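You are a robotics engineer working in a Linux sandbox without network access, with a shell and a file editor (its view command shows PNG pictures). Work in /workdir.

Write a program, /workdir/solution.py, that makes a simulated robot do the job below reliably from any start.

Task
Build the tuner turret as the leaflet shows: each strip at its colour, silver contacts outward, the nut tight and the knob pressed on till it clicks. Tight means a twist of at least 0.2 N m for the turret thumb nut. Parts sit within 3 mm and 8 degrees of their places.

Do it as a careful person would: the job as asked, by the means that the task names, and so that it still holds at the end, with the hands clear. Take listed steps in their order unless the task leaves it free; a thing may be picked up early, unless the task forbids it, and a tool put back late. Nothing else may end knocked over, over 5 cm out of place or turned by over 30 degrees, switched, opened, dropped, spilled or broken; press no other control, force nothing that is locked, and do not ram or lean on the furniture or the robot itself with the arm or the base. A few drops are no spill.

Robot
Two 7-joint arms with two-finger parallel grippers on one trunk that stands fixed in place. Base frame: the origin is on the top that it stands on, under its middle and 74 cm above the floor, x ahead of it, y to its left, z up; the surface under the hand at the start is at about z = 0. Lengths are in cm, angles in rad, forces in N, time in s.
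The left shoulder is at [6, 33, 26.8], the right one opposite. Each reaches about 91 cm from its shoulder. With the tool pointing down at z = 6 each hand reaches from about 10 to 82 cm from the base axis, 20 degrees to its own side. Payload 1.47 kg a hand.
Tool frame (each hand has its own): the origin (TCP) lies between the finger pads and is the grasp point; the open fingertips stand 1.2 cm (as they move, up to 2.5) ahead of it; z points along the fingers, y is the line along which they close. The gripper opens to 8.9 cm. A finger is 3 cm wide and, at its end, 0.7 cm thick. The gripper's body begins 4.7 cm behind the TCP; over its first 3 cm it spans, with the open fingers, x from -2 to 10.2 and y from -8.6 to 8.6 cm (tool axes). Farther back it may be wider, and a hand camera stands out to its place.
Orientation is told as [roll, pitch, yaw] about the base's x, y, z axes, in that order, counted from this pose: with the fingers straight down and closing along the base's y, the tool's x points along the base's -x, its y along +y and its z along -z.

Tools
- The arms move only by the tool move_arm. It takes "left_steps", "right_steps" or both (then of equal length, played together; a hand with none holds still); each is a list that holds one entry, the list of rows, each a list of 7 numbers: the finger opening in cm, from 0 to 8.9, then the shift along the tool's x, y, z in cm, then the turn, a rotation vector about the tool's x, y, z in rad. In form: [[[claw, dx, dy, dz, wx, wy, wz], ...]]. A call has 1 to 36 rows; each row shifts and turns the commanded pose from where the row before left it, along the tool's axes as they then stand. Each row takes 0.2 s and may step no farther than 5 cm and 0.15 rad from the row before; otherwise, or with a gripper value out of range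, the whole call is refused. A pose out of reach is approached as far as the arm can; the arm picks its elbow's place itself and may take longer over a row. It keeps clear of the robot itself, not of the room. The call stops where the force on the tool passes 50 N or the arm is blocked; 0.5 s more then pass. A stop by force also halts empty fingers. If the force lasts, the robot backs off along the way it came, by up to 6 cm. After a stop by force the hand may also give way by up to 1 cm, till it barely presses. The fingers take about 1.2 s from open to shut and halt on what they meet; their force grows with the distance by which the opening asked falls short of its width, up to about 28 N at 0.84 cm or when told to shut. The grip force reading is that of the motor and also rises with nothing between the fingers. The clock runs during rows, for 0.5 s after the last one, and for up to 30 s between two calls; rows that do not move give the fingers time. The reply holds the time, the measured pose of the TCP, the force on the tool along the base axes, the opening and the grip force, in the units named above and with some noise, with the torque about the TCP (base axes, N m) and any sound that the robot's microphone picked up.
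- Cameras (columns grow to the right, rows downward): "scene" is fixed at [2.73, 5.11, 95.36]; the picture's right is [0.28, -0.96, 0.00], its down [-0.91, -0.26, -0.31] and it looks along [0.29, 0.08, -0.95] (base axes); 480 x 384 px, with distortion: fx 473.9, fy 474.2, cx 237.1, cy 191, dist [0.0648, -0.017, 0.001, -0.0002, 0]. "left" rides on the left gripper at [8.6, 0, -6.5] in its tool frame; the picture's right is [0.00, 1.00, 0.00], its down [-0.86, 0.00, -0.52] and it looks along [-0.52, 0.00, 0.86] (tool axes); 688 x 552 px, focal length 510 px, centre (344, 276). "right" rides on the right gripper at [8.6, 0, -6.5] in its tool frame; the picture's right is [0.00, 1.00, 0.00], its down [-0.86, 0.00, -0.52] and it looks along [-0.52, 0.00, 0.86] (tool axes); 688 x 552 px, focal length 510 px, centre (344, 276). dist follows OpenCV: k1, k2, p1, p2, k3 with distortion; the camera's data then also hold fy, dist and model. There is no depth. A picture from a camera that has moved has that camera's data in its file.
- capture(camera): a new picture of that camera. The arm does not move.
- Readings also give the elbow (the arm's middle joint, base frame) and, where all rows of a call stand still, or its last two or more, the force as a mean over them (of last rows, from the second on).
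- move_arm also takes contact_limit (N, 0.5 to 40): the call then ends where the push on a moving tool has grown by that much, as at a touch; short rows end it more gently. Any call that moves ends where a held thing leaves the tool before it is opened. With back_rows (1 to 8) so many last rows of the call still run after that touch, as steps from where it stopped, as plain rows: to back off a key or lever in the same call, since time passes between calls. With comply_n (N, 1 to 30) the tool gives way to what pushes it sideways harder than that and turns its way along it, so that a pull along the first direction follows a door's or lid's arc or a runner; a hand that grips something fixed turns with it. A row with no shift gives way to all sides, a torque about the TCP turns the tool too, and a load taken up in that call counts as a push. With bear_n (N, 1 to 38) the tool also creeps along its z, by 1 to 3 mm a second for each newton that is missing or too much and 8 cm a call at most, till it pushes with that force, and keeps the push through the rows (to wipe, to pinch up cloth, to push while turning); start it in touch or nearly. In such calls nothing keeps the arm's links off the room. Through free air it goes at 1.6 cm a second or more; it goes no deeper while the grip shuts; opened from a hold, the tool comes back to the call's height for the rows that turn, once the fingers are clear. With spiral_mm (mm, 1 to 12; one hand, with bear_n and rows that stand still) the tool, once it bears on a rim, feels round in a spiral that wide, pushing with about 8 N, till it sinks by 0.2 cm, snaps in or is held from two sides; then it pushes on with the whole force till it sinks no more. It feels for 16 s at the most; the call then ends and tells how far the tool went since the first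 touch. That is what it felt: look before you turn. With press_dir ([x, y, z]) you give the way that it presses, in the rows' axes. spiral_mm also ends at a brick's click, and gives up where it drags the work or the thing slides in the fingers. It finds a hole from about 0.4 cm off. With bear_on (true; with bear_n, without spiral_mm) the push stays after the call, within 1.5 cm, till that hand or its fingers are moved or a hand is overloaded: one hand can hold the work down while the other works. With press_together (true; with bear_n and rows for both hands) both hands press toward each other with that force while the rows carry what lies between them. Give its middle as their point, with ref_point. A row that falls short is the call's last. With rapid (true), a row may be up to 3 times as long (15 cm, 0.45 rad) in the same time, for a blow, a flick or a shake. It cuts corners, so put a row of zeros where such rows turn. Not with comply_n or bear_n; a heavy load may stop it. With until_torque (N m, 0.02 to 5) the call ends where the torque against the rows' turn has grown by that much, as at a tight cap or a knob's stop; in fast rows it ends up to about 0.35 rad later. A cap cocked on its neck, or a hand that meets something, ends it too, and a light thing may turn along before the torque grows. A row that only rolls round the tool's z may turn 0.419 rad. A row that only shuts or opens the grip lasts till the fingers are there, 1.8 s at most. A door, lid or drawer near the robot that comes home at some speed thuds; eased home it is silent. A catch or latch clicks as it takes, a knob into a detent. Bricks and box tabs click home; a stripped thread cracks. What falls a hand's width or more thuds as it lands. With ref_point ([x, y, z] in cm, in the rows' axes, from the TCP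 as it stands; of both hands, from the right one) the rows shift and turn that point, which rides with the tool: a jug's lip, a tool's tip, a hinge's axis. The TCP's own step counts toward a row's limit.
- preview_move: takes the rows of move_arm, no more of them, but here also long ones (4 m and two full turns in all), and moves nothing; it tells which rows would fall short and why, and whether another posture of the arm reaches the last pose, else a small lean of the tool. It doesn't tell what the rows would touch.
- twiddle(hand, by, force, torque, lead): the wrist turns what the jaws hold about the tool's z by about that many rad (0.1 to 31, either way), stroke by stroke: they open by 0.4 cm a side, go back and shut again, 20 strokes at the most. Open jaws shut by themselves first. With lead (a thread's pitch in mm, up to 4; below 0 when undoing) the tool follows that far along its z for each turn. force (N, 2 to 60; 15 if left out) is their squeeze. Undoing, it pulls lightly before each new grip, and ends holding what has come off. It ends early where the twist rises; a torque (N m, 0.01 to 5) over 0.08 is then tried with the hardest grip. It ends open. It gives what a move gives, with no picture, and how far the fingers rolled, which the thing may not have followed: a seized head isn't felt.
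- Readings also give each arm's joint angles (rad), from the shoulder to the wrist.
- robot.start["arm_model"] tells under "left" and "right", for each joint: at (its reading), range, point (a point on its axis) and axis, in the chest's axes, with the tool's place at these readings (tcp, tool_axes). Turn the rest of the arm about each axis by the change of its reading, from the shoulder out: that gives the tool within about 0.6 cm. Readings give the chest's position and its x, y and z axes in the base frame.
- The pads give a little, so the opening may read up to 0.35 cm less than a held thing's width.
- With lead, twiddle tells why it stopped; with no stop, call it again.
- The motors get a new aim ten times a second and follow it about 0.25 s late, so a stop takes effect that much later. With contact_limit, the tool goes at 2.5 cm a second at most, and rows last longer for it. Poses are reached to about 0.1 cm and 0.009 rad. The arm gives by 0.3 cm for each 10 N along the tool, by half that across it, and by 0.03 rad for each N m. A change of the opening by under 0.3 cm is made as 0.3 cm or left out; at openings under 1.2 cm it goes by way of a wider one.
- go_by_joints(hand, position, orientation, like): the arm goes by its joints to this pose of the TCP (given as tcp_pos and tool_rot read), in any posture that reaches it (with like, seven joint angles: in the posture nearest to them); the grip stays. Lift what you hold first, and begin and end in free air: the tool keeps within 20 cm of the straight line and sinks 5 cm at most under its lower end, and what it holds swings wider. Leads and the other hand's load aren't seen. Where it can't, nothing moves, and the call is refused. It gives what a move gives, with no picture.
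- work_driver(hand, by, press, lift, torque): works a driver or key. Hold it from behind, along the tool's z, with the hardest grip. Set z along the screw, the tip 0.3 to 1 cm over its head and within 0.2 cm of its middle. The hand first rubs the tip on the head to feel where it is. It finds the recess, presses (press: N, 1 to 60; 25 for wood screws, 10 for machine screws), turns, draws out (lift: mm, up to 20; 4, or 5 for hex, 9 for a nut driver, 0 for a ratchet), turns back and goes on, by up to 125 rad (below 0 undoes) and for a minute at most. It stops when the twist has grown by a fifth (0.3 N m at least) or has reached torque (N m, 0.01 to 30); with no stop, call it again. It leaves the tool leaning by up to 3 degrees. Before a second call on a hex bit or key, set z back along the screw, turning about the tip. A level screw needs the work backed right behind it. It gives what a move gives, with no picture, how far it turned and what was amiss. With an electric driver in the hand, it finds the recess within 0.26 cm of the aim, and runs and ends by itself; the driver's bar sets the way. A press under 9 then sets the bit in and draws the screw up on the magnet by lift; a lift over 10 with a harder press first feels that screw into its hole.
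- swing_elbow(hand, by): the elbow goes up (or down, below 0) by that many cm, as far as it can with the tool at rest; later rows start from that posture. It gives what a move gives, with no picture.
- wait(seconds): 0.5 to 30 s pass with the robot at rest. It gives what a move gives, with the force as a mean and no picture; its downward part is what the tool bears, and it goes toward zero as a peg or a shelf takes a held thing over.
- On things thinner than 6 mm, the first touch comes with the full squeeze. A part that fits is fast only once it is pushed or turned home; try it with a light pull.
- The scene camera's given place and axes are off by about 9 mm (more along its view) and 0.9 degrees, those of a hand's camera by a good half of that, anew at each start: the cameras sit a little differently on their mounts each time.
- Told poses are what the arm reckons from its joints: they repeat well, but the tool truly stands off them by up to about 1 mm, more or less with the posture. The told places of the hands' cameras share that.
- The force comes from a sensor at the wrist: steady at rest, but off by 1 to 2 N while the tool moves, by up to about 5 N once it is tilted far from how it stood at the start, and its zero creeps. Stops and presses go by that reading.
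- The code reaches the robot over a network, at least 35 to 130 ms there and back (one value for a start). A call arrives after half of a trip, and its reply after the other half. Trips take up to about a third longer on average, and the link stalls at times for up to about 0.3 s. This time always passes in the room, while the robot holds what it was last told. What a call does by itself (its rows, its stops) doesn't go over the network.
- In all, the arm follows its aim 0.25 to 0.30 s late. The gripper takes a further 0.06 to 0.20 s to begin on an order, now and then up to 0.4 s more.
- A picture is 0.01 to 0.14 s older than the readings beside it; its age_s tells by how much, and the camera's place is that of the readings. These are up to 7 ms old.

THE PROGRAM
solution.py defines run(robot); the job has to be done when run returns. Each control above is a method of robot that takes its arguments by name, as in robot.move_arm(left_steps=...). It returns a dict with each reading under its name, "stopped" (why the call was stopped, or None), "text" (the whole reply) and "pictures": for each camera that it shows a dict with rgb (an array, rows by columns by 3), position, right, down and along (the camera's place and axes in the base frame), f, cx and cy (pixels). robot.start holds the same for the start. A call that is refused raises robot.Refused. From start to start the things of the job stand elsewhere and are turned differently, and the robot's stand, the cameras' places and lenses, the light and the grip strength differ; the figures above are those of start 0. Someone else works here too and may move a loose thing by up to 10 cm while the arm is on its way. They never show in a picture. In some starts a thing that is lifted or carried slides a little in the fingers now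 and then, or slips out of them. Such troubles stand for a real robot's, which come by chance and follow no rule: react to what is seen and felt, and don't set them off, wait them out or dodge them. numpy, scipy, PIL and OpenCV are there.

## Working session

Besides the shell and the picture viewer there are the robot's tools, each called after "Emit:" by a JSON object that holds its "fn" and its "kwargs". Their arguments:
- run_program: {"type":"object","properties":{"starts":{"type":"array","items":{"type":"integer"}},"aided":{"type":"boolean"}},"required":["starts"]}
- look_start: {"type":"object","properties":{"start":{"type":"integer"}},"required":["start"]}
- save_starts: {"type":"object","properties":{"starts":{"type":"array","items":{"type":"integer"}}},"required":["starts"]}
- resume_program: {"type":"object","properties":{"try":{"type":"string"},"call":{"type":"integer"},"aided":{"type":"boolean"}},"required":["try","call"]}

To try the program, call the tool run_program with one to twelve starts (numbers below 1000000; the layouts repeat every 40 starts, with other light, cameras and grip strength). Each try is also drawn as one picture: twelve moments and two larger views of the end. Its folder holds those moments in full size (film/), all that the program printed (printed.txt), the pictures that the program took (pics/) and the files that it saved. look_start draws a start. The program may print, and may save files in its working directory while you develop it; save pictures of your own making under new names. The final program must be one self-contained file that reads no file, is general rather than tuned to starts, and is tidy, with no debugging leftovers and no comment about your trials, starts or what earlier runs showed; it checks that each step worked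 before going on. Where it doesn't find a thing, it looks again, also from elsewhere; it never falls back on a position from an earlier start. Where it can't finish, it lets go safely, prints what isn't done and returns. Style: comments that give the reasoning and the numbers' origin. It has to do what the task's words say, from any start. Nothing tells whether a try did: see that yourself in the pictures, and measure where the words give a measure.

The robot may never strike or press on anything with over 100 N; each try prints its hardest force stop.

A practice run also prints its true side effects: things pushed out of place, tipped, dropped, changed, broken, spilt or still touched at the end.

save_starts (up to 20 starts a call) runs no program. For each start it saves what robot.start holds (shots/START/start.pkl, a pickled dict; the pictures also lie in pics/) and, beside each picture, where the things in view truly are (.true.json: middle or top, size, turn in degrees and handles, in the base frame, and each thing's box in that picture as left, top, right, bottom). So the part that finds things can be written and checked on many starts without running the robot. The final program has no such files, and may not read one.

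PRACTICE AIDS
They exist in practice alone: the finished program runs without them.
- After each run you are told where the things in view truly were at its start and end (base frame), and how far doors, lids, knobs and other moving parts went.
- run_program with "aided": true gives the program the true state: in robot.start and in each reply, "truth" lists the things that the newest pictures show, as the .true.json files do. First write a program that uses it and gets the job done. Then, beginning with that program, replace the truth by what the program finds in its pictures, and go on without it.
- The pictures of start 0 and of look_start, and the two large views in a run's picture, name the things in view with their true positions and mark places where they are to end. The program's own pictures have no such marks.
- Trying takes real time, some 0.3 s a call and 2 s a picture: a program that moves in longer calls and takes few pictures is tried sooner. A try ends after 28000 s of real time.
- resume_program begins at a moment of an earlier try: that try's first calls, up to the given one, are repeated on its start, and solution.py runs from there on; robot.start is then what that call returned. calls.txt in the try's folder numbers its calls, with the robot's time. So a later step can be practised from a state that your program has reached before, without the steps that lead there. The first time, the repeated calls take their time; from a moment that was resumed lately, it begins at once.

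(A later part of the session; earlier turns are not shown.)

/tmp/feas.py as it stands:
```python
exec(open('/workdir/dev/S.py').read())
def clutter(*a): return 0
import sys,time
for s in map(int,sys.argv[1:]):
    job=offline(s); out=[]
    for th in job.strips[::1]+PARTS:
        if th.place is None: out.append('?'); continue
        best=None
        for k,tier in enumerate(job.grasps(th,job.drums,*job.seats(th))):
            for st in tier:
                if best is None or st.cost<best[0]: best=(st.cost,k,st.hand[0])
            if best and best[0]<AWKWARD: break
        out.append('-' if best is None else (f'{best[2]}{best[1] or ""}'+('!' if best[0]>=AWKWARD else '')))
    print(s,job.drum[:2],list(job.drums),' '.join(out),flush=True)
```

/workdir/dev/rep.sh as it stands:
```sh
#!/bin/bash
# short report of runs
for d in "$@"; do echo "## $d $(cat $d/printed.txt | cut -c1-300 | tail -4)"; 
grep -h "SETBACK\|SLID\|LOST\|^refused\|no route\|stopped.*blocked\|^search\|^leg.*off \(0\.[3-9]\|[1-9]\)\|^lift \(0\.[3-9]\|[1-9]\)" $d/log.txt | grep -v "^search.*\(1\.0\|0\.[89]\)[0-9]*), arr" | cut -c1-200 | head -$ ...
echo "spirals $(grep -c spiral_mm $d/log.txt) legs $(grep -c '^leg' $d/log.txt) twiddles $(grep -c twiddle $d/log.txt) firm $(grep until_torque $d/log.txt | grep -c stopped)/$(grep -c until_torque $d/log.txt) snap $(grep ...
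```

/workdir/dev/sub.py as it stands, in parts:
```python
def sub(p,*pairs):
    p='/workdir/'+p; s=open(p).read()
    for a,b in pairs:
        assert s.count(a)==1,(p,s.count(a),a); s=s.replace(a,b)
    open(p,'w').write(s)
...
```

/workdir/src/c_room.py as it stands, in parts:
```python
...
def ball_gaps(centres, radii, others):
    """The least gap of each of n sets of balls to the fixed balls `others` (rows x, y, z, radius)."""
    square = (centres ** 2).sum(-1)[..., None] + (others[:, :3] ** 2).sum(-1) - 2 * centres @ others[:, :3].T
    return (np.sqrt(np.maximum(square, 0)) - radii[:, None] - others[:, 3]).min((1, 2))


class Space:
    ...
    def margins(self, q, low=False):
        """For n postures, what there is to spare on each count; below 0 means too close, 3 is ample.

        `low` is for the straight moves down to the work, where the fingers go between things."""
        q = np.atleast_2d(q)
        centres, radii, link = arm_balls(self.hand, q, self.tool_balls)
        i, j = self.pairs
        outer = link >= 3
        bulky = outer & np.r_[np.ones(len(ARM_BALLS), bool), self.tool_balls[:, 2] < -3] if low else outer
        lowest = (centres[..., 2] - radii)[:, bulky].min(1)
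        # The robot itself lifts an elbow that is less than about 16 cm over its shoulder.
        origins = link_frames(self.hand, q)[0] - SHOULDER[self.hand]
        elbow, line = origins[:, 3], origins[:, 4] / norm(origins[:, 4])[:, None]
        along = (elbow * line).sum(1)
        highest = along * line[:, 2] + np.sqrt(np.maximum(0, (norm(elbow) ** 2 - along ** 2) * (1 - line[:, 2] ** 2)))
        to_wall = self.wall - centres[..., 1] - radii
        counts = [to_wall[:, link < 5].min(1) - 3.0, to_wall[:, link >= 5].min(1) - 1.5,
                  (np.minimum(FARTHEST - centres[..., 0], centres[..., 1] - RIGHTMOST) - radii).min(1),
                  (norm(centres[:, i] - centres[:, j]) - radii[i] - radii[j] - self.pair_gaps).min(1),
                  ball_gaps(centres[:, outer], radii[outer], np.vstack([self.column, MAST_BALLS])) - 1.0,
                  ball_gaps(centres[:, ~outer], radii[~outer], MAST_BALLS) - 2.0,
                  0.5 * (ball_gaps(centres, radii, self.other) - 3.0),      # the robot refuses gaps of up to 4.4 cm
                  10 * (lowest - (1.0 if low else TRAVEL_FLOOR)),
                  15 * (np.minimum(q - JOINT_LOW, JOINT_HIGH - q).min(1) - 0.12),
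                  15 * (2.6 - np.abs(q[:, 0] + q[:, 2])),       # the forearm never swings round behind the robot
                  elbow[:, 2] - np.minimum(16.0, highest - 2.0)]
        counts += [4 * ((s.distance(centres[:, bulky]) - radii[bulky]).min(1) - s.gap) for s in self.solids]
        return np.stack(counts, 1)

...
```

```bash
cd /workdir; cat > /tmp/e.py <<'EOF'
exec(open('/workdir/dev/sub.py').read())
sub('src/c_room.py',
 ('''                  0.5 * (ball_gaps(centres, radii, self.other) - 3.0),      # the robot refuses gaps of up to 4.4 cm
''','''                  ball_gaps(centres, radii, self.other) - 3.7,          # the robot may refuse gaps of up to 4.4 cm
'''))
EOF
python /tmp/e.py; (python /tmp/feas.py $(seq 0 2 39) > /tmp/f0a.txt &  python /tmp/feas.py $(seq 1 2 39) > /tmp/f0b.txt; wait); sort -n /tmp/f0a.txt /tmp/f0b.txt > /tmp/f1.txt; grep -c . /tmp/f1.txt; grep -n '!\| - \| -$' /tmp/f1.txt; diff /tmp/f0.txt /tmp/f1.txt | grep -c '^>'; diff /tmp/f0.txt /tmp/f1.txt | grep '^[<>]' | sed 's/\[.*\]//' | sort -k2n -s | head -40; python dev/build.py dev/hooks.py
```

```text
40
23:22 [22.  3.] ['left', 'right'] l r2 l l l l l r l l l l r r r r1! ?
32:31 [27.  8.] ['left', 'right'] l l3! l l l l l1 l l l l l r l r r1 r
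15
< 0  l l l l l l l l r l l l r r r l ?
> 0  l l l l l l l l l l l l r r r l ?
< 1  l l1 l l l l l r l l l r l r ? r l
> 1  l l1 l l l l l r l l l l r r ? r l
< 10  r r1 l l l l l r r l l l r r r l1 ?
> 10  r r1 l l l l l l r l l l r r r l1 ?
< 12  l l l l l l l l l l l l r l r1 l ?
> 12  l l l l l l l l l l l l r l l1 l ?
< 15  l l l l l l l r l l l l r r l l ?
> 15  l l l l l l l l l l l l r r l l ?
< 17  r r1 l l l l l r r l l l r r r l1 ?
> 17  r r1 l l l l l l r l l l r r r r1 ?
< 20  r r1 r l l l l r l l l l r r l1 l ?
> 20  r l2 l l l l l l l l l l r r l1 l ?
< 21  l r1 r l r l l r l l l l r r l r ?
> 21  l r1 l l l l l r l l l l r r l r ?
< 22  l r1 l l r l l r l l l l r r r r1! ?
> 22  l r2 l l l l l r l l l l r r r r1! ?
< 26  l l l l l l l r l l l l r l l r ?
> 26  l l l l l l l l l l l l r l l r ?
< 27  l l l l l1 l l1 l l l l l1 r l r r l
> 27  l l l l l1 l l1 l l l l l1 r l r r r
< 29  l l l l l l l l l l l l r l l r ?
> 29  l l l l l l l l l l l l r l l r1 ?
< 33  l1 l1 l l l l l l l l l l1 l l ? l l
> 33  l1 l1 l l l l l l l l l l1 l l ? l l
< 37  l1 l1 l l l1 l l l l l l l1 l l ? l l
> 37  l1 l1 l l l1 l l l l l l l1 l l ? l l
< 38  l l l l l l l l l l l l l l r ? ?
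> 38  l l l l l l l l l l l l l l l ? ?
```

Emit:
{"fn": "run_program", "kwargs": {"starts": [109,110,124,140,142,151,163,137,141,130,161,152], "aided": true}}

```text
start 109: the program ran to its end; ended at 1104 s after 643 calls; force stops 0; side effects: none; picture: runs/042_start109/film.png
truly, at the start (base frame, cm): red channel strip middle [26.4, 28.2, 3.9], turned -91.0 degrees; green channel strip middle [31.5, 32.1, 3.9], turned -91.0 degrees; blue channel strip middle [21.4, 28.3, 3.9], turned -91.0 degrees; purple channel strip middle [31.7, 40.1, 3.9], turned -91.0 degrees; white channel strip middle [26.5, 32.2, 3.9], turned -91.0 degrees; brown channel strip middle [31.4, 28.1, 3.9], turned -91.0 degrees; pink channel strip middle [31.6, 36.1, 3.9], turned -91.0 degrees; teal channel strip middle [21.5, 32.3, 3.9], turned -91.0 degrees; retaining plate middle [37.5, 7.5, 0.7], turned 81.0 degrees; detent star middle [18.5, -8.1, 0.6], turned -39.0 degrees; turret thumb nut middle [4.5, 15.3, 0.7], turned -60.0 degrees; channel knob middle [9.4, 3.4, 1.0], turned -123.0 degrees; turret leaflet middle [54.3, 10.4, 13.3], turned -86.0 degrees; strip block middle [26.3, 34.2, 1.5], turned -91.0 degrees; turret drum middle [22.0, 13.0, 8.1], turned -90.0 degrees; ion trap middle [25.7, -21.5, 0.5], turned 0.0 degrees
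truly, at the end (base frame, cm): red channel strip middle [18.7, 13.0, 6.2], turned -90.0 degrees; orange channel strip middle [19.2, 14.6, 6.2], turned -120.0 degrees; yellow channel strip middle [20.4, 15.8, 6.2], turned -150.0 degrees; green channel strip middle [22.0, 16.3, 6.2], turned 179.0 degrees; blue channel strip middle [23.6, 15.9, 6.2], turned 152.0 degrees; purple channel strip middle [24.9, 14.6, 6.2], turned 120.0 degrees; grey channel strip middle [25.3, 13.0, 6.2], turned 90.0 degrees; white channel strip middle [24.8, 11.3, 6.2], turned 60.0 degrees; brown channel strip middle [23.7, 10.1, 6.2], turned 30.0 degrees; black channel strip middle [22.0, 9.7, 6.2], turned -2.0 degrees; pink channel strip middle [20.4, 10.1, 6.2], turned -31.0 degrees; teal channel strip middle [19.2, 11.3, 6.2], turned -62.0 degrees; retaining plate middle [22.0, 12.9, 10.4], turned 66.0 degrees; detent star middle [22.0, 13.0, 11.6], turned 29.0 degrees; nylon collar middle [22.0, 13.0, 12.7], turned -145.0 degrees; turret thumb nut middle [22.0, 13.0, 13.9], turned -77.0 degrees

start 110: the program ran to its end; ended at 1056 s after 599 calls; force stops 0; side effects: none; picture: runs/042_start110/film.png
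truly, at the start (base frame, cm): red channel strip middle [28.6, 24.6, 3.9], turned -119.0 degrees; orange channel strip middle [29.9, 37.6, 3.9], turned -119.0 degrees; yellow channel strip middle [32.4, 31.7, 3.9], turned -119.0 degrees; green channel strip middle [34.9, 25.8, 3.9], turned -119.0 degrees; blue channel strip middle [24.2, 27.0, 3.9], turned -119.0 degrees; purple channel strip middle [38.7, 32.8, 3.9], turned -119.0 degrees; grey channel strip middle [28.0, 34.1, 3.9], turned -119.0 degrees; white channel strip middle [30.5, 28.2, 3.9], turned -119.0 degrees; brown channel strip middle [33.0, 22.2, 3.9], turned -119.0 degrees; black channel strip middle [34.3, 35.2, 3.9], turned -119.0 degrees; pink channel strip middle [36.8, 29.3, 3.9], turned -119.0 degrees; teal channel strip middle [26.1, 30.5, 3.9], turned -119.0 degrees; retaining plate middle [41.2, 8.6, 0.7], turned -132.0 degrees; detent star middle [43.8, -8.3, 0.6], turned 121.0 degrees; nylon collar middle [43.6, 15.7, 0.5], turned -55.0 degrees; turret thumb nut middle [16.3, -6.6, 0.7], turned -180.0 degrees
truly, at the end (base frame, cm): red channel strip middle [23.7, 8.0, 6.2], turned -89.0 degrees; orange channel strip middle [24.2, 9.7, 6.2], turned -120.0 degrees; yellow channel strip middle [25.3, 10.8, 6.2], turned -152.0 degrees; green channel strip middle [27.0, 11.3, 6.2], turned 180.0 degrees; blue channel strip middle [28.7, 10.9, 6.2], turned 150.0 degrees; purple channel strip middle [29.9, 9.7, 6.2], turned 121.0 degrees; grey channel strip middle [30.3, 8.0, 6.2], turned 89.0 degrees; white channel strip middle [29.9, 6.4, 6.2], turned 60.0 degrees; brown channel strip middle [28.7, 5.1, 6.2], turned 30.0 degrees; black channel strip middle [27.0, 4.7, 6.2], turned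 0.0 degrees; pink channel strip middle [25.4, 5.1, 6.2], turned -28.0 degrees; teal channel strip middle [24.2, 6.4, 6.2], turned -60.0 degrees; retaining plate middle [27.0, 8.0, 10.4], turned -143.0 degrees; detent star middle [27.0, 8.0, 11.6], turned 150.0 degrees; nylon collar middle [27.0, 8.0, 12.7], turned -57.0 degrees; channel knob middle [27.0, 8.0, 15.8], turned 38.0 degrees

start 124: the program ran to its end; ended at 1004 s after 616 calls; force stops 0; side effects: none; picture: runs/042_start124/film.png
truly, at the start (base frame, cm): red channel strip middle [29.5, 43.6, 3.9], turned -109.0 degrees; yellow channel strip middle [32.0, 51.2, 3.9], turned -109.0 degrees; green channel strip middle [35.5, 45.8, 3.9], turned -109.0 degrees; blue channel strip middle [24.7, 45.2, 3.9], turned -109.0 degrees; purple channel strip middle [38.0, 53.4, 3.9], turned -109.0 degrees; grey channel strip middle [27.3, 52.8, 3.9], turned -109.0 degrees; white channel strip middle [30.7, 47.4, 3.9], turned -109.0 degrees; brown channel strip middle [34.2, 42.0, 3.9], turned -109.0 degrees; black channel strip middle [33.3, 55.0, 3.9], turned -109.0 degrees; pink channel strip middle [36.7, 49.6, 3.9], turned -109.0 degrees; teal channel strip middle [26.0, 49.0, 3.9], turned -109.0 degrees; retaining plate middle [38.3, 5.0, 0.7], turned -66.0 degrees; detent star middle [20.1, 6.2, 0.6], turned -161.0 degrees; nylon collar middle [35.2, 18.0, 0.5], turned -26.0 degrees; turret thumb nut middle [13.9, 21.4, 0.7], turned 120.0 degrees; channel knob middle [32.1, 12.9, 1.0], turned 172.0 degrees
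truly, at the end (base frame, cm): red channel strip middle [23.7, 28.0, 6.2], turned -90.0 degrees; orange channel strip middle [24.1, 29.6, 6.2], turned -119.0 degrees; yellow channel strip middle [25.4, 30.9, 6.2], turned -150.0 degrees; green channel strip middle [27.0, 31.3, 6.2], turned -178.0 degrees; blue channel strip middle [28.7, 30.9, 6.2], turned 151.0 degrees; grey channel strip middle [30.3, 28.0, 6.2], turned 89.0 degrees; white channel strip middle [29.9, 26.4, 6.2], turned 58.0 degrees; brown channel strip middle [28.6, 25.1, 6.2], turned 31.0 degrees; black channel strip middle [27.0, 24.7, 6.2], turned 4.0 degrees; pink channel strip middle [25.4, 25.1, 6.2], turned -30.0 degrees; teal channel strip middle [24.2, 26.3, 6.2], turned -60.0 degrees; retaining plate middle [27.0, 27.9, 10.4], turned -38.0 degrees; detent star middle [27.1, 28.0, 11.6], turned 179.0 degrees; nylon collar middle [27.1, 28.0, 12.7], turned -25.0 degrees; turret thumb nut middle [27.0, 28.0, 13.9], turned 133.0 degrees; channel knob middle [27.0, 28.0, 15.8], turned -157.0 degrees

start 140: the program ran to its end; ended at 1046 s after 596 calls; force stops 0; side effects: none; picture: runs/042_start140/film.png
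truly, at the start (base frame, cm): red channel strip middle [23.9, 17.8, 3.9], turned -102.0 degrees; orange channel strip middle [21.4, 30.6, 3.9], turned -102.0 degrees; yellow channel strip middle [25.5, 25.7, 3.9], turned -102.0 degrees; green channel strip middle [29.6, 20.7, 3.9], turned -102.0 degrees; blue channel strip middle [19.0, 18.8, 3.9], turned -102.0 degrees; purple channel strip middle [31.2, 28.6, 3.9], turned -102.0 degrees; grey channel strip middle [20.6, 26.7, 3.9], turned -102.0 degrees; white channel strip middle [24.7, 21.7, 3.9], turned -102.0 degrees; brown channel strip middle [28.8, 16.8, 3.9], turned -102.0 degrees; black channel strip middle [26.3, 29.6, 3.9], turned -102.0 degrees; pink channel strip middle [30.4, 24.6, 3.9], turned -102.0 degrees; teal channel strip middle [19.8, 22.7, 3.9], turned -102.0 degrees; retaining plate middle [29.6, -17.4, 0.7], turned -5.0 degrees; detent star middle [34.8, 2.4, 0.6], turned 98.0 degrees; nylon collar middle [11.0, -3.3, 0.5], turned 100.0 degrees; turret thumb nut middle [20.6, -8.3, 0.7], turned -135.0 degrees
truly, at the end (base frame, cm): red channel strip middle [18.7, 3.0, 6.2], turned -90.0 degrees; orange channel strip middle [19.2, 4.7, 6.2], turned -120.0 degrees; yellow channel strip middle [20.3, 5.9, 6.2], turned -149.0 degrees; green channel strip middle [22.0, 6.3, 6.2], turned -180.0 degrees; blue channel strip middle [23.6, 5.9, 6.2], turned 150.0 degrees; purple channel strip middle [24.9, 4.6, 6.2], turned 120.0 degrees; grey channel strip middle [25.3, 3.0, 6.2], turned 92.0 degrees; white channel strip middle [24.8, 1.4, 6.2], turned 61.0 degrees; brown channel strip middle [23.6, 0.1, 6.2], turned 32.0 degrees; black channel strip middle [22.0, -0.3, 6.2], turned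 -1.0 degrees; pink channel strip middle [20.3, 0.2, 6.2], turned -28.0 degrees; teal channel strip middle [19.2, 1.3, 6.2], turned -62.0 degrees; retaining plate middle [22.0, 3.0, 10.4], turned 22.0 degrees; detent star middle [22.0, 3.0, 11.6], turned 89.0 degrees; nylon collar middle [21.9, 3.0, 12.7], turned 69.0 degrees; turret thumb nut middle [22.0, 3.0, 13.9], turned -149.0 degrees

start 142: the program ran to its end; ended at 1080 s after 610 calls; force stops 0; side effects: none; picture: runs/042_start142/film.png
truly, at the start (base frame, cm): red channel strip middle [27.5, 18.0, 3.9], turned -79.0 degrees; orange channel strip middle [20.3, 28.8, 3.9], turned -79.0 degrees; yellow channel strip middle [26.0, 25.8, 3.9], turned -79.0 degrees; green channel strip middle [31.7, 22.8, 3.9], turned -79.0 degrees; blue channel strip middle [22.6, 17.0, 3.9], turned -79.0 degrees; purple channel strip middle [30.1, 30.7, 3.9], turned -79.0 degrees; grey channel strip middle [21.1, 24.9, 3.9], turned -79.0 degrees; white channel strip middle [26.7, 21.9, 3.9], turned -79.0 degrees; brown channel strip middle [32.4, 18.9, 3.9], turned -79.0 degrees; black channel strip middle [25.2, 29.8, 3.9], turned -79.0 degrees; pink channel strip middle [30.9, 26.8, 3.9], turned -79.0 degrees; teal channel strip middle [21.8, 21.0, 3.9], turned -79.0 degrees; retaining plate middle [25.1, -11.0, 0.7], turned 81.0 degrees; detent star middle [34.6, -11.8, 0.6], turned 97.0 degrees; nylon collar middle [37.9, -18.9, 0.5], turned -72.0 degrees; turret thumb nut middle [9.4, 2.8, 0.7], turned -23.0 degrees
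truly, at the end (base frame, cm): red channel strip middle [18.7, 3.0, 6.2], turned -90.0 degrees; orange channel strip middle [19.2, 4.7, 6.2], turned -121.0 degrees; yellow channel strip middle [20.4, 5.9, 6.2], turned -150.0 degrees; green channel strip middle [22.0, 6.3, 6.2], turned 180.0 degrees; blue channel strip middle [23.6, 5.8, 6.2], turned 150.0 degrees; purple channel strip middle [24.9, 4.7, 6.2], turned 120.0 degrees; grey channel strip middle [25.3, 3.0, 6.2], turned 90.0 degrees; white channel strip middle [24.9, 1.3, 6.2], turned 59.0 degrees; brown channel strip middle [23.7, 0.1, 6.2], turned 30.0 degrees; black channel strip middle [22.0, -0.3, 6.2], turned 0.0 degrees; pink channel strip middle [20.4, 0.2, 6.2], turned -31.0 degrees; teal channel strip middle [19.1, 1.3, 6.2], turned -58.0 degrees; retaining plate middle [22.1, 3.0, 10.4], turned 112.0 degrees; detent star middle [22.0, 3.0, 11.6], turned 119.0 degrees; nylon collar middle [22.0, 3.0, 12.7], turned -37.0 degrees; channel knob middle [22.0, 3.0, 15.8], turned 149.0 degrees

start 151: the program ran to its end; ended at 1056 s after 620 calls; force stops 0; side effects: none; picture: runs/042_start151/film.png
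truly, at the start (base frame, cm): red channel strip middle [23.8, 23.1, 3.9], turned -77.0 degrees; yellow channel strip middle [22.0, 30.9, 3.9], turned -77.0 degrees; green channel strip middle [27.8, 28.1, 3.9], turned -77.0 degrees; blue channel strip middle [18.9, 21.9, 3.9], turned -77.0 degrees; purple channel strip middle [25.9, 35.9, 3.9], turned -77.0 degrees; grey channel strip middle [17.1, 29.7, 3.9], turned -77.0 degrees; white channel strip middle [22.9, 27.0, 3.9], turned -77.0 degrees; brown channel strip middle [28.7, 24.2, 3.9], turned -77.0 degrees; black channel strip middle [21.0, 34.8, 3.9], turned -77.0 degrees; pink channel strip middle [26.8, 32.0, 3.9], turned -77.0 degrees; teal channel strip middle [18.0, 25.8, 3.9], turned -77.0 degrees; retaining plate middle [40.6, -6.2, 0.7], turned 108.0 degrees; detent star middle [20.3, -5.1, 0.6], turned 145.0 degrees; nylon collar middle [40.6, 2.6, 0.5], turned 132.0 degrees; turret thumb nut middle [10.0, 4.2, 0.7], turned -11.0 degrees; channel knob middle [32.1, -17.5, 1.0], turned 78.0 degrees
truly, at the end (base frame, cm): red channel strip middle [23.7, 8.0, 6.2], turned -90.0 degrees; orange channel strip middle [24.2, 9.6, 6.2], turned -120.0 degrees; yellow channel strip middle [25.3, 10.9, 6.2], turned -150.0 degrees; green channel strip middle [27.0, 11.3, 6.2], turned 180.0 degrees; blue channel strip middle [28.7, 10.9, 6.2], turned 150.0 degrees; purple channel strip middle [29.9, 9.7, 6.2], turned 121.0 degrees; grey channel strip middle [30.3, 8.0, 6.2], turned 90.0 degrees; white channel strip middle [29.8, 6.4, 6.2], turned 62.0 degrees; brown channel strip middle [28.6, 5.1, 6.2], turned 30.0 degrees; black channel strip middle [27.0, 4.7, 6.2], turned 0.0 degrees; pink channel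 strip middle [25.3, 5.2, 6.2], turned -30.0 degrees; teal channel strip middle [24.2, 6.4, 6.2], turned -60.0 degrees; retaining plate middle [27.1, 8.0, 10.4], turned 138.0 degrees; detent star middle [27.0, 8.0, 11.6], turned 151.0 degrees; nylon collar middle [27.0, 8.0, 12.7], turned 162.0 degrees; turret thumb nut middle [27.0, 8.0, 13.9], turned -57.0 degrees

start 163: the program ran to its end; ended at 1051 s after 619 calls; force stops 0; side effects: none; picture: runs/042_start163/film.png
truly, at the start (base frame, cm): red channel strip middle [31.1, 17.9, 3.9], turned -89.0 degrees; orange channel strip middle [25.9, 29.8, 3.9], turned -89.0 degrees; yellow channel strip middle [31.0, 25.9, 3.9], turned -89.0 degrees; green channel strip middle [36.0, 22.0, 3.9], turned -89.0 degrees; blue channel strip middle [26.1, 17.8, 3.9], turned -89.0 degrees; purple channel strip middle [35.9, 30.0, 3.9], turned -89.0 degrees; grey channel strip middle [26.0, 25.8, 3.9], turned -89.0 degrees; white channel strip middle [31.0, 21.9, 3.9], turned -89.0 degrees; brown channel strip middle [36.1, 18.0, 3.9], turned -89.0 degrees; black channel strip middle [30.9, 29.9, 3.9], turned -89.0 degrees; pink channel strip middle [36.0, 26.0, 3.9], turned -89.0 degrees; teal channel strip middle [26.0, 21.8, 3.9], turned -89.0 degrees; retaining plate middle [33.9, -16.8, 0.7], turned 45.0 degrees; detent star middle [36.6, -5.6, 0.6], turned -156.0 degrees; nylon collar middle [12.4, -23.5, 0.5], turned -132.0 degrees; turret thumb nut middle [22.4, -14.1, 0.7], turned -145.0 degrees
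truly, at the end (base frame, cm): red channel strip middle [18.7, 3.0, 6.2], turned -90.0 degrees; orange channel strip middle [19.2, 4.7, 6.2], turned -120.0 degrees; yellow channel strip middle [20.4, 5.8, 6.2], turned -150.0 degrees; green channel strip middle [22.0, 6.3, 6.2], turned -178.0 degrees; blue channel strip middle [23.7, 5.8, 6.2], turned 151.0 degrees; purple channel strip middle [24.8, 4.6, 6.2], turned 120.0 degrees; grey channel strip middle [25.3, 3.0, 6.2], turned 90.0 degrees; white channel strip middle [24.9, 1.3, 6.2], turned 60.0 degrees; brown channel strip middle [23.7, 0.1, 6.2], turned 30.0 degrees; black channel strip middle [22.0, -0.3, 6.2], turned 0.0 degrees; pink channel strip middle [20.4, 0.1, 6.2], turned -29.0 degrees; teal channel strip middle [19.1, 1.4, 6.2], turned -59.0 degrees; retaining plate middle [22.0, 3.0, 10.4], turned 67.0 degrees; detent star middle [22.0, 3.0, 11.6], turned -120.0 degrees; turret thumb nut middle [22.0, 3.0, 13.9], turned -129.0 degrees; channel knob middle [22.0, 3.0, 15.8], turned -31.0 degrees

start 137: the program ran to its end; ended at 1144 s after 623 calls; force stops 0; side effects: none; picture: runs/042_start137/film.png
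truly, at the start (base frame, cm): red channel strip middle [23.2, 16.1, 3.9], turned -106.0 degrees; orange channel strip middle [21.6, 29.1, 3.9], turned -106.0 degrees; yellow channel strip middle [25.4, 23.8, 3.9], turned -106.0 degrees; green channel strip middle [29.1, 18.6, 3.9], turned -106.0 degrees; blue channel strip middle [18.4, 17.5, 3.9], turned -106.0 degrees; purple channel strip middle [31.3, 26.3, 3.9], turned -106.0 degrees; grey channel strip middle [20.6, 25.2, 3.9], turned -106.0 degrees; white channel strip middle [24.3, 20.0, 3.9], turned -106.0 degrees; brown channel strip middle [28.0, 14.8, 3.9], turned -106.0 degrees; black channel strip middle [26.4, 27.7, 3.9], turned -106.0 degrees; pink channel strip middle [30.2, 22.5, 3.9], turned -106.0 degrees; teal channel strip middle [19.5, 21.4, 3.9], turned -106.0 degrees; retaining plate middle [36.1, -16.8, 0.7], turned 155.0 degrees; detent star middle [36.8, 0.0, 0.6], turned -126.0 degrees; nylon collar middle [5.9, 12.1, 0.5], turned 4.0 degrees; turret thumb nut middle [8.2, -14.5, 0.7], turned -51.0 degrees
truly, at the end (base frame, cm): red channel strip middle [18.7, 3.0, 6.2], turned -90.0 degrees; orange channel strip middle [19.2, 4.6, 6.2], turned -121.0 degrees; yellow channel strip middle [20.4, 5.8, 6.2], turned -150.0 degrees; green channel strip middle [22.0, 6.3, 6.2], turned 179.0 degrees; blue channel strip middle [23.6, 5.8, 6.2], turned 150.0 degrees; purple channel strip middle [24.8, 4.7, 6.2], turned 120.0 degrees; grey channel strip middle [25.3, 3.0, 6.2], turned 91.0 degrees; white channel strip middle [24.9, 1.4, 6.2], turned 59.0 degrees; brown channel strip middle [23.7, 0.2, 6.2], turned 29.0 degrees; black channel strip middle [22.0, -0.3, 6.2], turned 2.0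 degrees; pink channel strip middle [20.3, 0.2, 6.2], turned -30.0 degrees; teal channel strip middle [19.1, 1.4, 6.2], turned -58.0 degrees; retaining plate middle [22.0, 3.0, 10.4], turned -174.0 degrees; detent star middle [22.0, 3.0, 11.6], turned -120.0 degrees; channel knob middle [22.0, 3.0, 15.8], turned 9.0 degrees

start 141: the program ran to its end; ended at 990 s after 586 calls; force stops 0; side effects: none; picture: runs/042_start141/film.png
truly, at the start (base frame, cm): red channel strip middle [23.9, 14.3, 3.9], turned -96.0 degrees; orange channel strip middle [20.3, 26.8, 3.9], turned -96.0 degrees; yellow channel strip middle [24.8, 22.2, 3.9], turned -96.0 degrees; green channel strip middle [29.3, 17.7, 3.9], turned -96.0 degrees; blue channel strip middle [18.9, 14.8, 3.9], turned -96.0 degrees; purple channel strip middle [30.2, 25.6, 3.9], turned -96.0 degrees; grey channel strip middle [19.8, 22.8, 3.9], turned -96.0 degrees; white channel strip middle [24.3, 18.2, 3.9], turned -96.0 degrees; brown channel strip middle [28.9, 13.7, 3.9], turned -96.0 degrees; black channel strip middle [25.2, 26.2, 3.9], turned -96.0 degrees; pink channel strip middle [29.8, 21.7, 3.9], turned -96.0 degrees; teal channel strip middle [19.4, 18.8, 3.9], turned -96.0 degrees; retaining plate middle [37.4, -11.2, 0.7], turned 21.0 degrees; detent star middle [32.9, -18.8, 0.6], turned 175.0 degrees; nylon collar middle [17.7, -7.5, 0.5], turned 144.0 degrees; turret thumb nut middle [9.7, -7.6, 0.7], turned 137.0 degrees
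truly, at the end (base frame, cm): red channel strip middle [18.7, 3.0, 6.2], turned -90.0 degrees; orange channel strip middle [19.1, 4.7, 6.2], turned -119.0 degrees; yellow channel strip middle [20.3, 5.9, 6.2], turned -151.0 degrees; green channel strip middle [22.0, 6.3, 6.2], turned -177.0 degrees; blue channel strip middle [23.7, 5.8, 6.2], turned 150.0 degrees; purple channel strip middle [24.9, 4.6, 6.2], turned 120.0 degrees; grey channel strip middle [25.3, 3.0, 6.2], turned 88.0 degrees; white channel strip middle [24.9, 1.3, 6.2], turned 60.0 degrees; brown channel strip middle [23.7, 0.2, 6.2], turned 30.0 degrees; black channel strip middle [22.0, -0.3, 6.2], turned -1.0 degrees; pink channel strip middle [20.4, 0.1, 6.2], turned -30.0 degrees; teal channel strip middle [19.1, 1.3, 6.2], turned -59.0 degrees; retaining plate middle [22.0, 3.0, 10.4], turned 47.0 degrees; detent star middle [22.0, 2.9, 11.6], turned -150.0 degrees; nylon collar middle [22.0, 3.0, 12.7], turned 143.0 degrees; channel knob middle [22.0, 3.0, 15.8], turned -127.0 degrees

start 130: the program ran to its end; ended at 1010 s after 624 calls; force stops 0; side effects: none; picture: runs/042_start130/film.png
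truly, at the start (base frame, cm): red channel strip middle [23.3, 16.8, 3.9], turned -113.0 degrees; orange channel strip middle [23.3, 29.8, 3.9], turned -113.0 degrees; yellow channel strip middle [26.4, 24.2, 3.9], turned -113.0 degrees; green channel strip middle [29.4, 18.5, 3.9], turned -113.0 degrees; blue channel strip middle [18.7, 18.7, 3.9], turned -113.0 degrees; purple channel strip middle [32.5, 25.9, 3.9], turned -113.0 degrees; grey channel strip middle [21.8, 26.1, 3.9], turned -113.0 degrees; white channel strip middle [24.8, 20.5, 3.9], turned -113.0 degrees; brown channel strip middle [27.9, 14.8, 3.9], turned -113.0 degrees; black channel strip middle [27.9, 27.8, 3.9], turned -113.0 degrees; pink channel strip middle [31.0, 22.2, 3.9], turned -113.0 degrees; teal channel strip middle [20.2, 22.4, 3.9], turned -113.0 degrees; retaining plate middle [23.9, -20.2, 0.7], turned 86.0 degrees; detent star middle [24.6, -9.7, 0.6], turned -29.0 degrees; nylon collar middle [28.4, -26.8, 0.5], turned 90.0 degrees; turret thumb nut middle [9.3, -5.2, 0.7], turned 2.0 degrees
truly, at the end (base frame, cm): red channel strip middle [18.7, 3.0, 6.2], turned -90.0 degrees; orange channel strip middle [19.2, 4.6, 6.2], turned -124.0 degrees; yellow channel strip middle [20.3, 5.8, 6.2], turned -150.0 degrees; green channel strip middle [22.0, 6.3, 6.2], turned -180.0 degrees; blue channel strip middle [23.7, 5.8, 6.2], turned 151.0 degrees; purple channel strip middle [24.9, 4.7, 6.2], turned 120.0 degrees; grey channel strip middle [25.3, 3.0, 6.2], turned 90.0 degrees; white channel strip middle [24.9, 1.4, 6.2], turned 58.0 degrees; brown channel strip middle [23.6, 0.1, 6.2], turned 29.0 degrees; black channel strip middle [22.0, -0.3, 6.2], turned 0.0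 degrees; pink channel strip middle [20.3, 0.1, 6.2], turned -29.0 degrees; teal channel strip middle [19.1, 1.3, 6.2], turned -58.0 degrees; retaining plate middle [22.0, 3.0, 10.4], turned 116.0 degrees; detent star middle [22.0, 3.0, 11.6], turned 0.0 degrees; nylon collar middle [22.0, 3.0, 12.7], turned 119.0 degrees; turret thumb nut middle [22.0, 3.0, 13.9], turned -14.0 degrees

start 161: the program ran to its end; ended at 1229 s after 636 calls; force stops 0; side effects: none; picture: runs/042_start161/film.png
truly, at the start (base frame, cm): red channel strip middle [30.0, 19.4, 3.9], turned -71.0 degrees; orange channel strip middle [21.4, 29.2, 3.9], turned -71.0 degrees; yellow channel strip middle [27.4, 27.0, 3.9], turned -71.0 degrees; green channel strip middle [33.5, 24.8, 3.9], turned -71.0 degrees; blue channel strip middle [25.2, 17.8, 3.9], turned -71.0 degrees; purple channel strip middle [30.9, 32.3, 3.9], turned -71.0 degrees; grey channel strip middle [22.7, 25.4, 3.9], turned -71.0 degrees; white channel strip middle [28.7, 23.2, 3.9], turned -71.0 degrees; brown channel strip middle [34.7, 21.0, 3.9], turned -71.0 degrees; black channel strip middle [26.2, 30.7, 3.9], turned -71.0 degrees; pink channel strip middle [32.2, 28.5, 3.9], turned -71.0 degrees; teal channel strip middle [24.0, 21.6, 3.9], turned -71.0 degrees; retaining plate middle [2.8, -10.3, 0.7], turned -117.0 degrees; detent star middle [28.1, -10.8, 0.6], turned -29.0 degrees; nylon collar middle [4.2, 9.3, 0.5], turned -25.0 degrees; turret thumb nut middle [21.1, -13.1, 0.7], turned -112.0 degrees
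truly, at the end (base frame, cm): red channel strip middle [18.7, 3.0, 6.2], turned -91.0 degrees; orange channel strip middle [19.2, 4.6, 6.2], turned -120.0 degrees; yellow channel strip middle [20.3, 5.8, 6.2], turned -150.0 degrees; green channel strip middle [22.0, 6.3, 6.2], turned 179.0 degrees; blue channel strip middle [23.7, 5.8, 6.2], turned 151.0 degrees; purple channel strip middle [24.8, 4.6, 6.2], turned 120.0 degrees; grey channel strip middle [25.3, 3.0, 6.2], turned 91.0 degrees; white channel strip middle [24.9, 1.4, 6.2], turned 61.0 degrees; brown channel strip middle [23.6, 0.1, 6.2], turned 29.0 degrees; black channel strip middle [22.0, -0.3, 6.2], turned 0.0 degrees; pink channel strip middle [20.3, 0.1, 6.2], turned -32.0 degrees; teal channel strip middle [19.1, 1.3, 6.2], turned -58.0 degrees; retaining plate middle [22.0, 3.0, 10.4], turned -116.0 degrees; detent star middle [22.0, 3.0, 11.6], turned -2.0 degrees; nylon collar middle [22.0, 3.0, 12.7], turned 52.0 degrees; turret thumb nut middle [22.0, 3.0, 13.9], turned -96.0 degrees

start 152: the program ran to its end; ended at 2987 s after 1889 calls; force stops 0; side effects: pt focus was pushed out of place; picture: runs/042_start152/film.png
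truly, at the start (base frame, cm): red channel strip middle [31.1, 22.5, 3.9], turned -66.0 degrees; yellow channel strip middle [27.8, 29.8, 3.9], turned -66.0 degrees; green channel strip middle [34.0, 28.2, 3.9], turned -66.0 degrees; blue channel strip middle [26.6, 20.5, 3.9], turned -66.0 degrees; purple channel strip middle [30.7, 35.5, 3.9], turned -66.0 degrees; grey channel strip middle [23.3, 27.7, 3.9], turned -66.0 degrees; white channel strip middle [29.5, 26.2, 3.9], turned -66.0 degrees; brown channel strip middle [35.7, 24.6, 3.9], turned -66.0 degrees; black channel strip middle [26.2, 33.4, 3.9], turned -66.0 degrees; pink channel strip middle [32.4, 31.9, 3.9], turned -66.0 degrees; teal channel strip middle [24.9, 24.1, 3.9], turned -66.0 degrees; retaining plate middle [27.6, -7.7, 0.7], turned 162.0 degrees; detent star middle [9.0, 1.5, 0.6], turned 124.0 degrees; nylon collar middle [8.2, -7.5, 0.5], turned 122.0 degrees; turret thumb nut middle [19.8, -3.3, 0.7], turned 38.0 degrees; channel knob middle [9.9, -21.3, 1.0], turned -88.0 degrees
truly, at the end (base frame, cm): red channel strip middle [23.7, 8.0, 6.2], turned -90.0 degrees; orange channel strip middle [24.1, 9.6, 6.2], turned -120.0 degrees; yellow channel strip middle [25.4, 10.9, 6.2], turned -149.0 degrees; green channel strip middle [27.0, 11.3, 6.2], turned 180.0 degrees; blue channel strip middle [28.6, 10.8, 6.2], turned 150.0 degrees; purple channel strip middle [29.8, 9.6, 6.2], turned 121.0 degrees; grey channel strip middle [30.3, 7.9, 6.2], turned 90.0 degrees; white channel strip middle [29.9, 6.4, 6.2], turned 60.0 degrees; brown channel strip middle [28.7, 5.2, 6.2], turned 30.0 degrees; black channel strip middle [27.0, 4.7, 6.2], turned 2.0 degrees; pink channel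 strip middle [25.4, 5.1, 6.2], turned -30.0 degrees; teal channel strip middle [24.1, 6.4, 6.2], turned -60.0 degrees; retaining plate middle [27.1, 8.0, 10.4], turned -163.0 degrees; nylon collar middle [8.2, -7.5, 0.5], turned 122.0 degrees; turret thumb nut middle [19.8, -3.3, 0.7], turned 38.0 degrees; channel knob middle [9.9, -21.3, 1.0], turned -88.0 degrees
Stopped: the detent star wasn't found. Not done: detent star, nylon collar, thumb nut, knob
```

```bash
cd /workdir; N=9 dev/rep.sh runs/042* | cut -c1-200 | head -60;  sed -n '/===== detent/,$p' runs/042_start152/log.txt | cut -c1-260 | grep -v "^leg\|^picture\|stray tries" | head -60
```

```text
## runs/042_start109 
search knob (np.float64(0.7787660956382751), array([9.47, 3.4 , 0.  ]))
LOST in move_arm 578.4 stopped in row 6 (right hand): the held thing left the tool; the commanded pose is now the measured one []
SETBACK the retaining plate slipped out of the fingers [37.39  7.43 15.44]
spirals 2 legs 185 twiddles 16 firm 3/3 snap 1 thud 0
## runs/042_start110 
leg left off 0.32 [55.98 17.84 79.69] 1.1
SLID blue strip 318.6 move_arm [-0.27  0.12 -0.06] dtilt 0 [24.1, 27.0, 6.0] open 1.2
SLID blue strip 326.4 move_arm [-0.19  0.19  0.27] dtilt 1 [28.8, 11.0, 14.5] open 1.2
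SLID grey strip 384.9 move_arm [-0.28  0.08 -0.08] dtilt 1 [27.9, 34.1, 6.0] open 1.2
SLID grey strip 390.4 go_by_joints [ 0.02  0.1  -0.06] dtilt 0 [30.3, 8.0, 21.5] open 1.2
SLID white strip 420.0 move_arm [-0.3   0.03  0.03] dtilt 0 [30.4, 28.2, 5.9] open 1.2
SLID white strip 425.5 go_by_joints [-0.03  0.1   0.05] dtilt -1 [32.3, 14.6, 21.2] open 1.2
SLID black strip 489.4 move_arm [-0.24  0.12 -0.04] dtilt 0 [34.2, 35.2, 5.9] open 1.2
SLID black strip 495.1 go_by_joints [0.01 0.13 0.1 ] dtilt 0 [35.0, 20.0, 21.3] open 1.2
spirals 1 legs 170 twiddles 17 firm 3/3 snap 1 thud 0
## runs/042_start124 
lift 0.3499999999999999
spirals 1 legs 187 twiddles 16 firm 3/3 snap 1 thud 0
## runs/042_start130 
leg left off 0.61 [51.61 13.33 61.23] 3.3
leg left off 0.3 [46.96  2.96 44.47] 4.3
leg left off 0.33 [48.27 -9.25 56.59] 4.5
spirals 2 legs 192 twiddles 16 firm 3/3 snap 1 thud 0
## runs/042_start137 
leg left off 0.38 [ 21.98 -18.06  87.33] 4.5
leg left off 0.38 [53.56  5.24 61.65] 2.4
spirals 3 legs 191 twiddles 16 firm 3/3 snap 1 thud 0
## runs/042_start140 
leg left off 0.39 [44.72 12.52 67.09] 4.5
leg left off 0.43 [54.    9.27 69.7 ] 2.3
SLID nylon collar 705.4 move_arm [-0.27  0.03 -0.01] dtilt 1 [21.9, 3.2, 16.6] open 1.6
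spirals 3 legs 164 twiddles 16 firm 3/3 snap 1 thud 0
## runs/042_start141 
leg left off 0.51 [38.61  8.35 91.29] 4.6
leg left off 0.39 [53.58  5.19 61.6 ] 2.4
lift 0.3499999999999999
spirals 0 legs 159 twiddles 16 firm 3/3 snap 1 thud 0
## runs/042_start142 
leg left off 0.33 [40.38  4.46 86.76] 3.3
search knob (np.float64(0.7395108938217163), array([ 10.13, -23.27,   0.  ]))
spirals 3 legs 178 twiddles 16 firm 3/3 snap 1 thud 0
## runs/042_start151 
leg left off 0.4 [54.08 27.28 67.31] 2.1
SETBACK the fingers missed the detent star 
leg right off 0.34 [27.01  7.97 21.  ] 5.3
leg right off 0.53 [27.01  7.97 21.2 ] 4.8
spirals 1 legs 176 twiddles 16 firm 3/3 snap 1 thud 0
## runs/042_start152 Stopped: the detent star wasn't found. Not done: detent star, nylon collar, thumb nut, knob
leg left off 0.38 [54.91 17.37 78.65] 0.9
search knob (np.float64(0.7877865433692932), array([ 10.07, -21.34,   0.  ]))
leg left off 0.45 [ 48.22 -14.81  38.83] 4.6
SLID retaining plate 596.5 move_arm [-0.14  0.16  2.08] dtilt 0 [27.7, -7.6, 0.7] open 1.91
LOST in move_arm 597.2 stopped in row 1 (right hand): the held thing left the tool; the commanded pose is now the measured one []
SETBACK the retaining plate slipped out of the fingers [27.5  -7.67  2.67]
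SETBACK the fingers missed the detent star 
search detent star (np.float64(0.10079921483993531), array([  9.8 , -21.51,   0.  ]))
refused left [-1.13 -0.5  -0.47  2.15  1.5  -1.43 -1.46] [-1.4  -0.47 -0.38  2.33  1.06 -1.48 -1.49] it found no way there; nothing moved
spirals 0 legs 1067 twiddles 0 firm 0/0 snap 0 thud 1
## runs/042_start161 
===== detent star
  move_arm right t=694.6 p=[26.99, 7.96, 20.57] F=[-0.1, -0.1, -0.9] o=3.63  
travel right 1.4 1.8 [ 0.78 -0.16  0.21  2.26  0.42  1.32  0.83]
take detent star right (np.float64(3.141592653589793), -0.45) [9.05 1.46 0.  ]
  move_arm right t=700.7 p=[18.0, 1.46, 21.32] F=[-1.9, 1.4, -1.2] o=3.63  
part detent star [9.06 1.43] 1.0 0.58
TRUTH detent star lying err [-0.06  0.07  0.  ] tilt 0 dyaw 4.0
  move_arm right t=703.7 p=[12.26, 1.38, 9.34] F=[-2.2, 1.2, -0.6] o=3.63  
part detent star [9.07 1.44] 0.74 0.76
TRUTH detent star lying err [-0.07  0.06  0.  ] tilt 0 dyaw 4.0
  move_arm right t=706.2 p=[10.53, 1.41, 5.86] F=[-2.1, 1.3, -0.5] o=3.63  
  move_arm right t=708.0 p=[9.35, 1.45, 3.37] F=[-2.1, 1.7, -1.1] o=3.63 {'contact_limit': 6} 
  move_arm right t=709.5 p=[9.33, 1.43, 3.35] F=[-2.1, 1.8, -1.0] o=0.0  
SETBACK the fingers missed the detent star 
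  move_arm right t=711.0 p=[9.33, 1.43, 3.34] F=[-2.0, 1.9, -0.8] o=2.79  
  move_arm right t=712.3 p=[10.28, 1.44, 5.4] F=[-2.0, 1.3, -1.3] o=2.79  
  move_arm right t=714.1 p=[17.62, 1.37, 20.55] F=[-2.0, 1.6, -1.5] o=2.79  
  move_arm right t=717.5 p=[17.62, 1.37, 20.54] F=[-2.1, 1.5, -1.5] o=8.88  
travel right 0.6 1.1 [ 0.73 -0.47  0.63  2.27  0.2   1.5   2.81]
travel right 0.0 0.1 [ 0.75 -0.49  0.64  2.3   0.12  1.42  2.33]
travel right 0.0 0.4 [ 0.81 -0.6   0.59  2.47  0.3   0.97  0.16]
travel right 0.0 0.3 [ 0.7  -0.27  0.46  2.17  0.11  0.92  0.06]
travel right 0.0 0.5 [ 0.65 -0.87  0.23  2.55 -0.11  1.38  1.35]
  move_arm left t=748.8 p=[41.05, 2.76, 66.23] F=[-0.8, -2.6, -0.4] o=8.88  
travel left 0.0 1.2 [-2.25  0.9   2.73  2.45  2.65 -1.32 -2.49]
travel right 0.0 0.7 [ 0.29 -0.5   1.11  2.01  0.16  1.45  1.83]
travel right 0.0 0.8 [ 1.22 -1.03  0.3   2.56 -0.02  1.69  1.89]
travel left 2.6 6.7 [-2.41  0.97  2.3   2.43 -0.18  2.11 -2.22]
travel left 2.7 3.7 [-2.73  0.97  2.26  2.38 -0.28  2.18 -2.7 ]
travel left 0.0 0.4 [-2.26  0.81  1.97  1.97 -0.44  1.6  -1.7 ]
travel left 0.0 0.4 [-2.04  0.85  1.56  1.54 -0.71  1.33 -0.51]
travel left 0.0 0.5 [-2.04  0.9   2.26  2.24 -0.36  1.59 -1.64]
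search detent star (np.float64(0.10079921483993531), array([  9.8 , -21.51,   0.  ]))
travel left 1.7 2.5 [-2.7   0.85  1.9   1.78 -0.89  2.05  2.04]
travel left 0.0 1.2 [-2.34 -0.58  0.72  2.21  0.47  1.3  -0.75]
travel left 0.6 1.2 [-2.4  -0.87  0.55  2.36  0.29  1.65  2.16]
SEEK detent star 18 [9.07, 1.44, 2.0] 3
travel left 0.0 0.6 [-2.27 -0.62  0.59  2.32  0.41  1.3  -0.81]
travel left 0.2 0.4 [-2.23 -0.69  0.56  2.34  0.45  1.46 -1.85]
travel left 0.8 4.5 [-1.1  -0.4  -0.03  2.3   2.72 -1.21 -0.65]
SEEK detent star 3 [6.69, 1.66, 9.87] 3
travel left 0.5 1.2 [-1.36  0.38  0.54  1.36  2.81 -1.41 -1.86]
travel left 0.4 0.7 [-1.31  0.52  0.7   1.18  2.76 -1.41 -2.76]
travel left 0.7 1.5 [-1.7   0.46  1.3   1.56  2.84 -1.44  1.7 ]
SEEK detent star 18 [31.07, 1.44, 2.0] 3
travel left 0.0 0.6 [-1.85  0.44  1.39  1.88  2.53 -1.25 -1.3 ]
travel left 0.0 0.6 [-1.86  0.54  1.51  1.88  2.72 -1.23  1.86]
travel left 0.0 0.2 [-1.89  0.53  1.51  1.92  2.69 -1.34  0.83]
SEEK detent star 3 [32.21, 7.55, 3.4] 3
travel left 0.3 1.9 [-0.24 -0.5  -0.43  2.23  2.79 -1.37 -1.6 ]
travel left 0.0 0.3 [ 0.28 -0.5  -0.68  2.14  2.73 -1.31 -2.36]
travel left 0.8 1.7 [ 0.71 -0.74 -0.6   2.28  2.85 -1.41  2.35]
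SEEK detent star 18 [20.07, 20.49, 2.0] 3
travel left 0.1 1.1 [ 0.93 -0.34 -1.5   1.78  2.72 -1.35 -2.06]
travel left 0.4 1.1 [ 0.9  -0.48 -1.21  1.9   2.78 -1.4   1.88]
travel left 0.7 0.9 [ 0.62 -0.42 -1.07  1.99  2.83 -1.45  0.7 ]
SEEK detent star 3 [27.2, 9.52, 11.27] 3
travel left 0.7 1.9 [-1.   -0.68 -0.59  2.25  2.69 -1.37 -2.49]
travel left 0.3 2.5 [-2.6  -0.6   0.37  2.3  -2.79 -1.38  1.84]
refused left [-1.13 -0.5  -0.47  2.15  1.5  -1.43 -1.46] [-1.4  -0.47 -0.38  2.33  1.06 -1.48 -1.49] it found no way there; nothing moved
```

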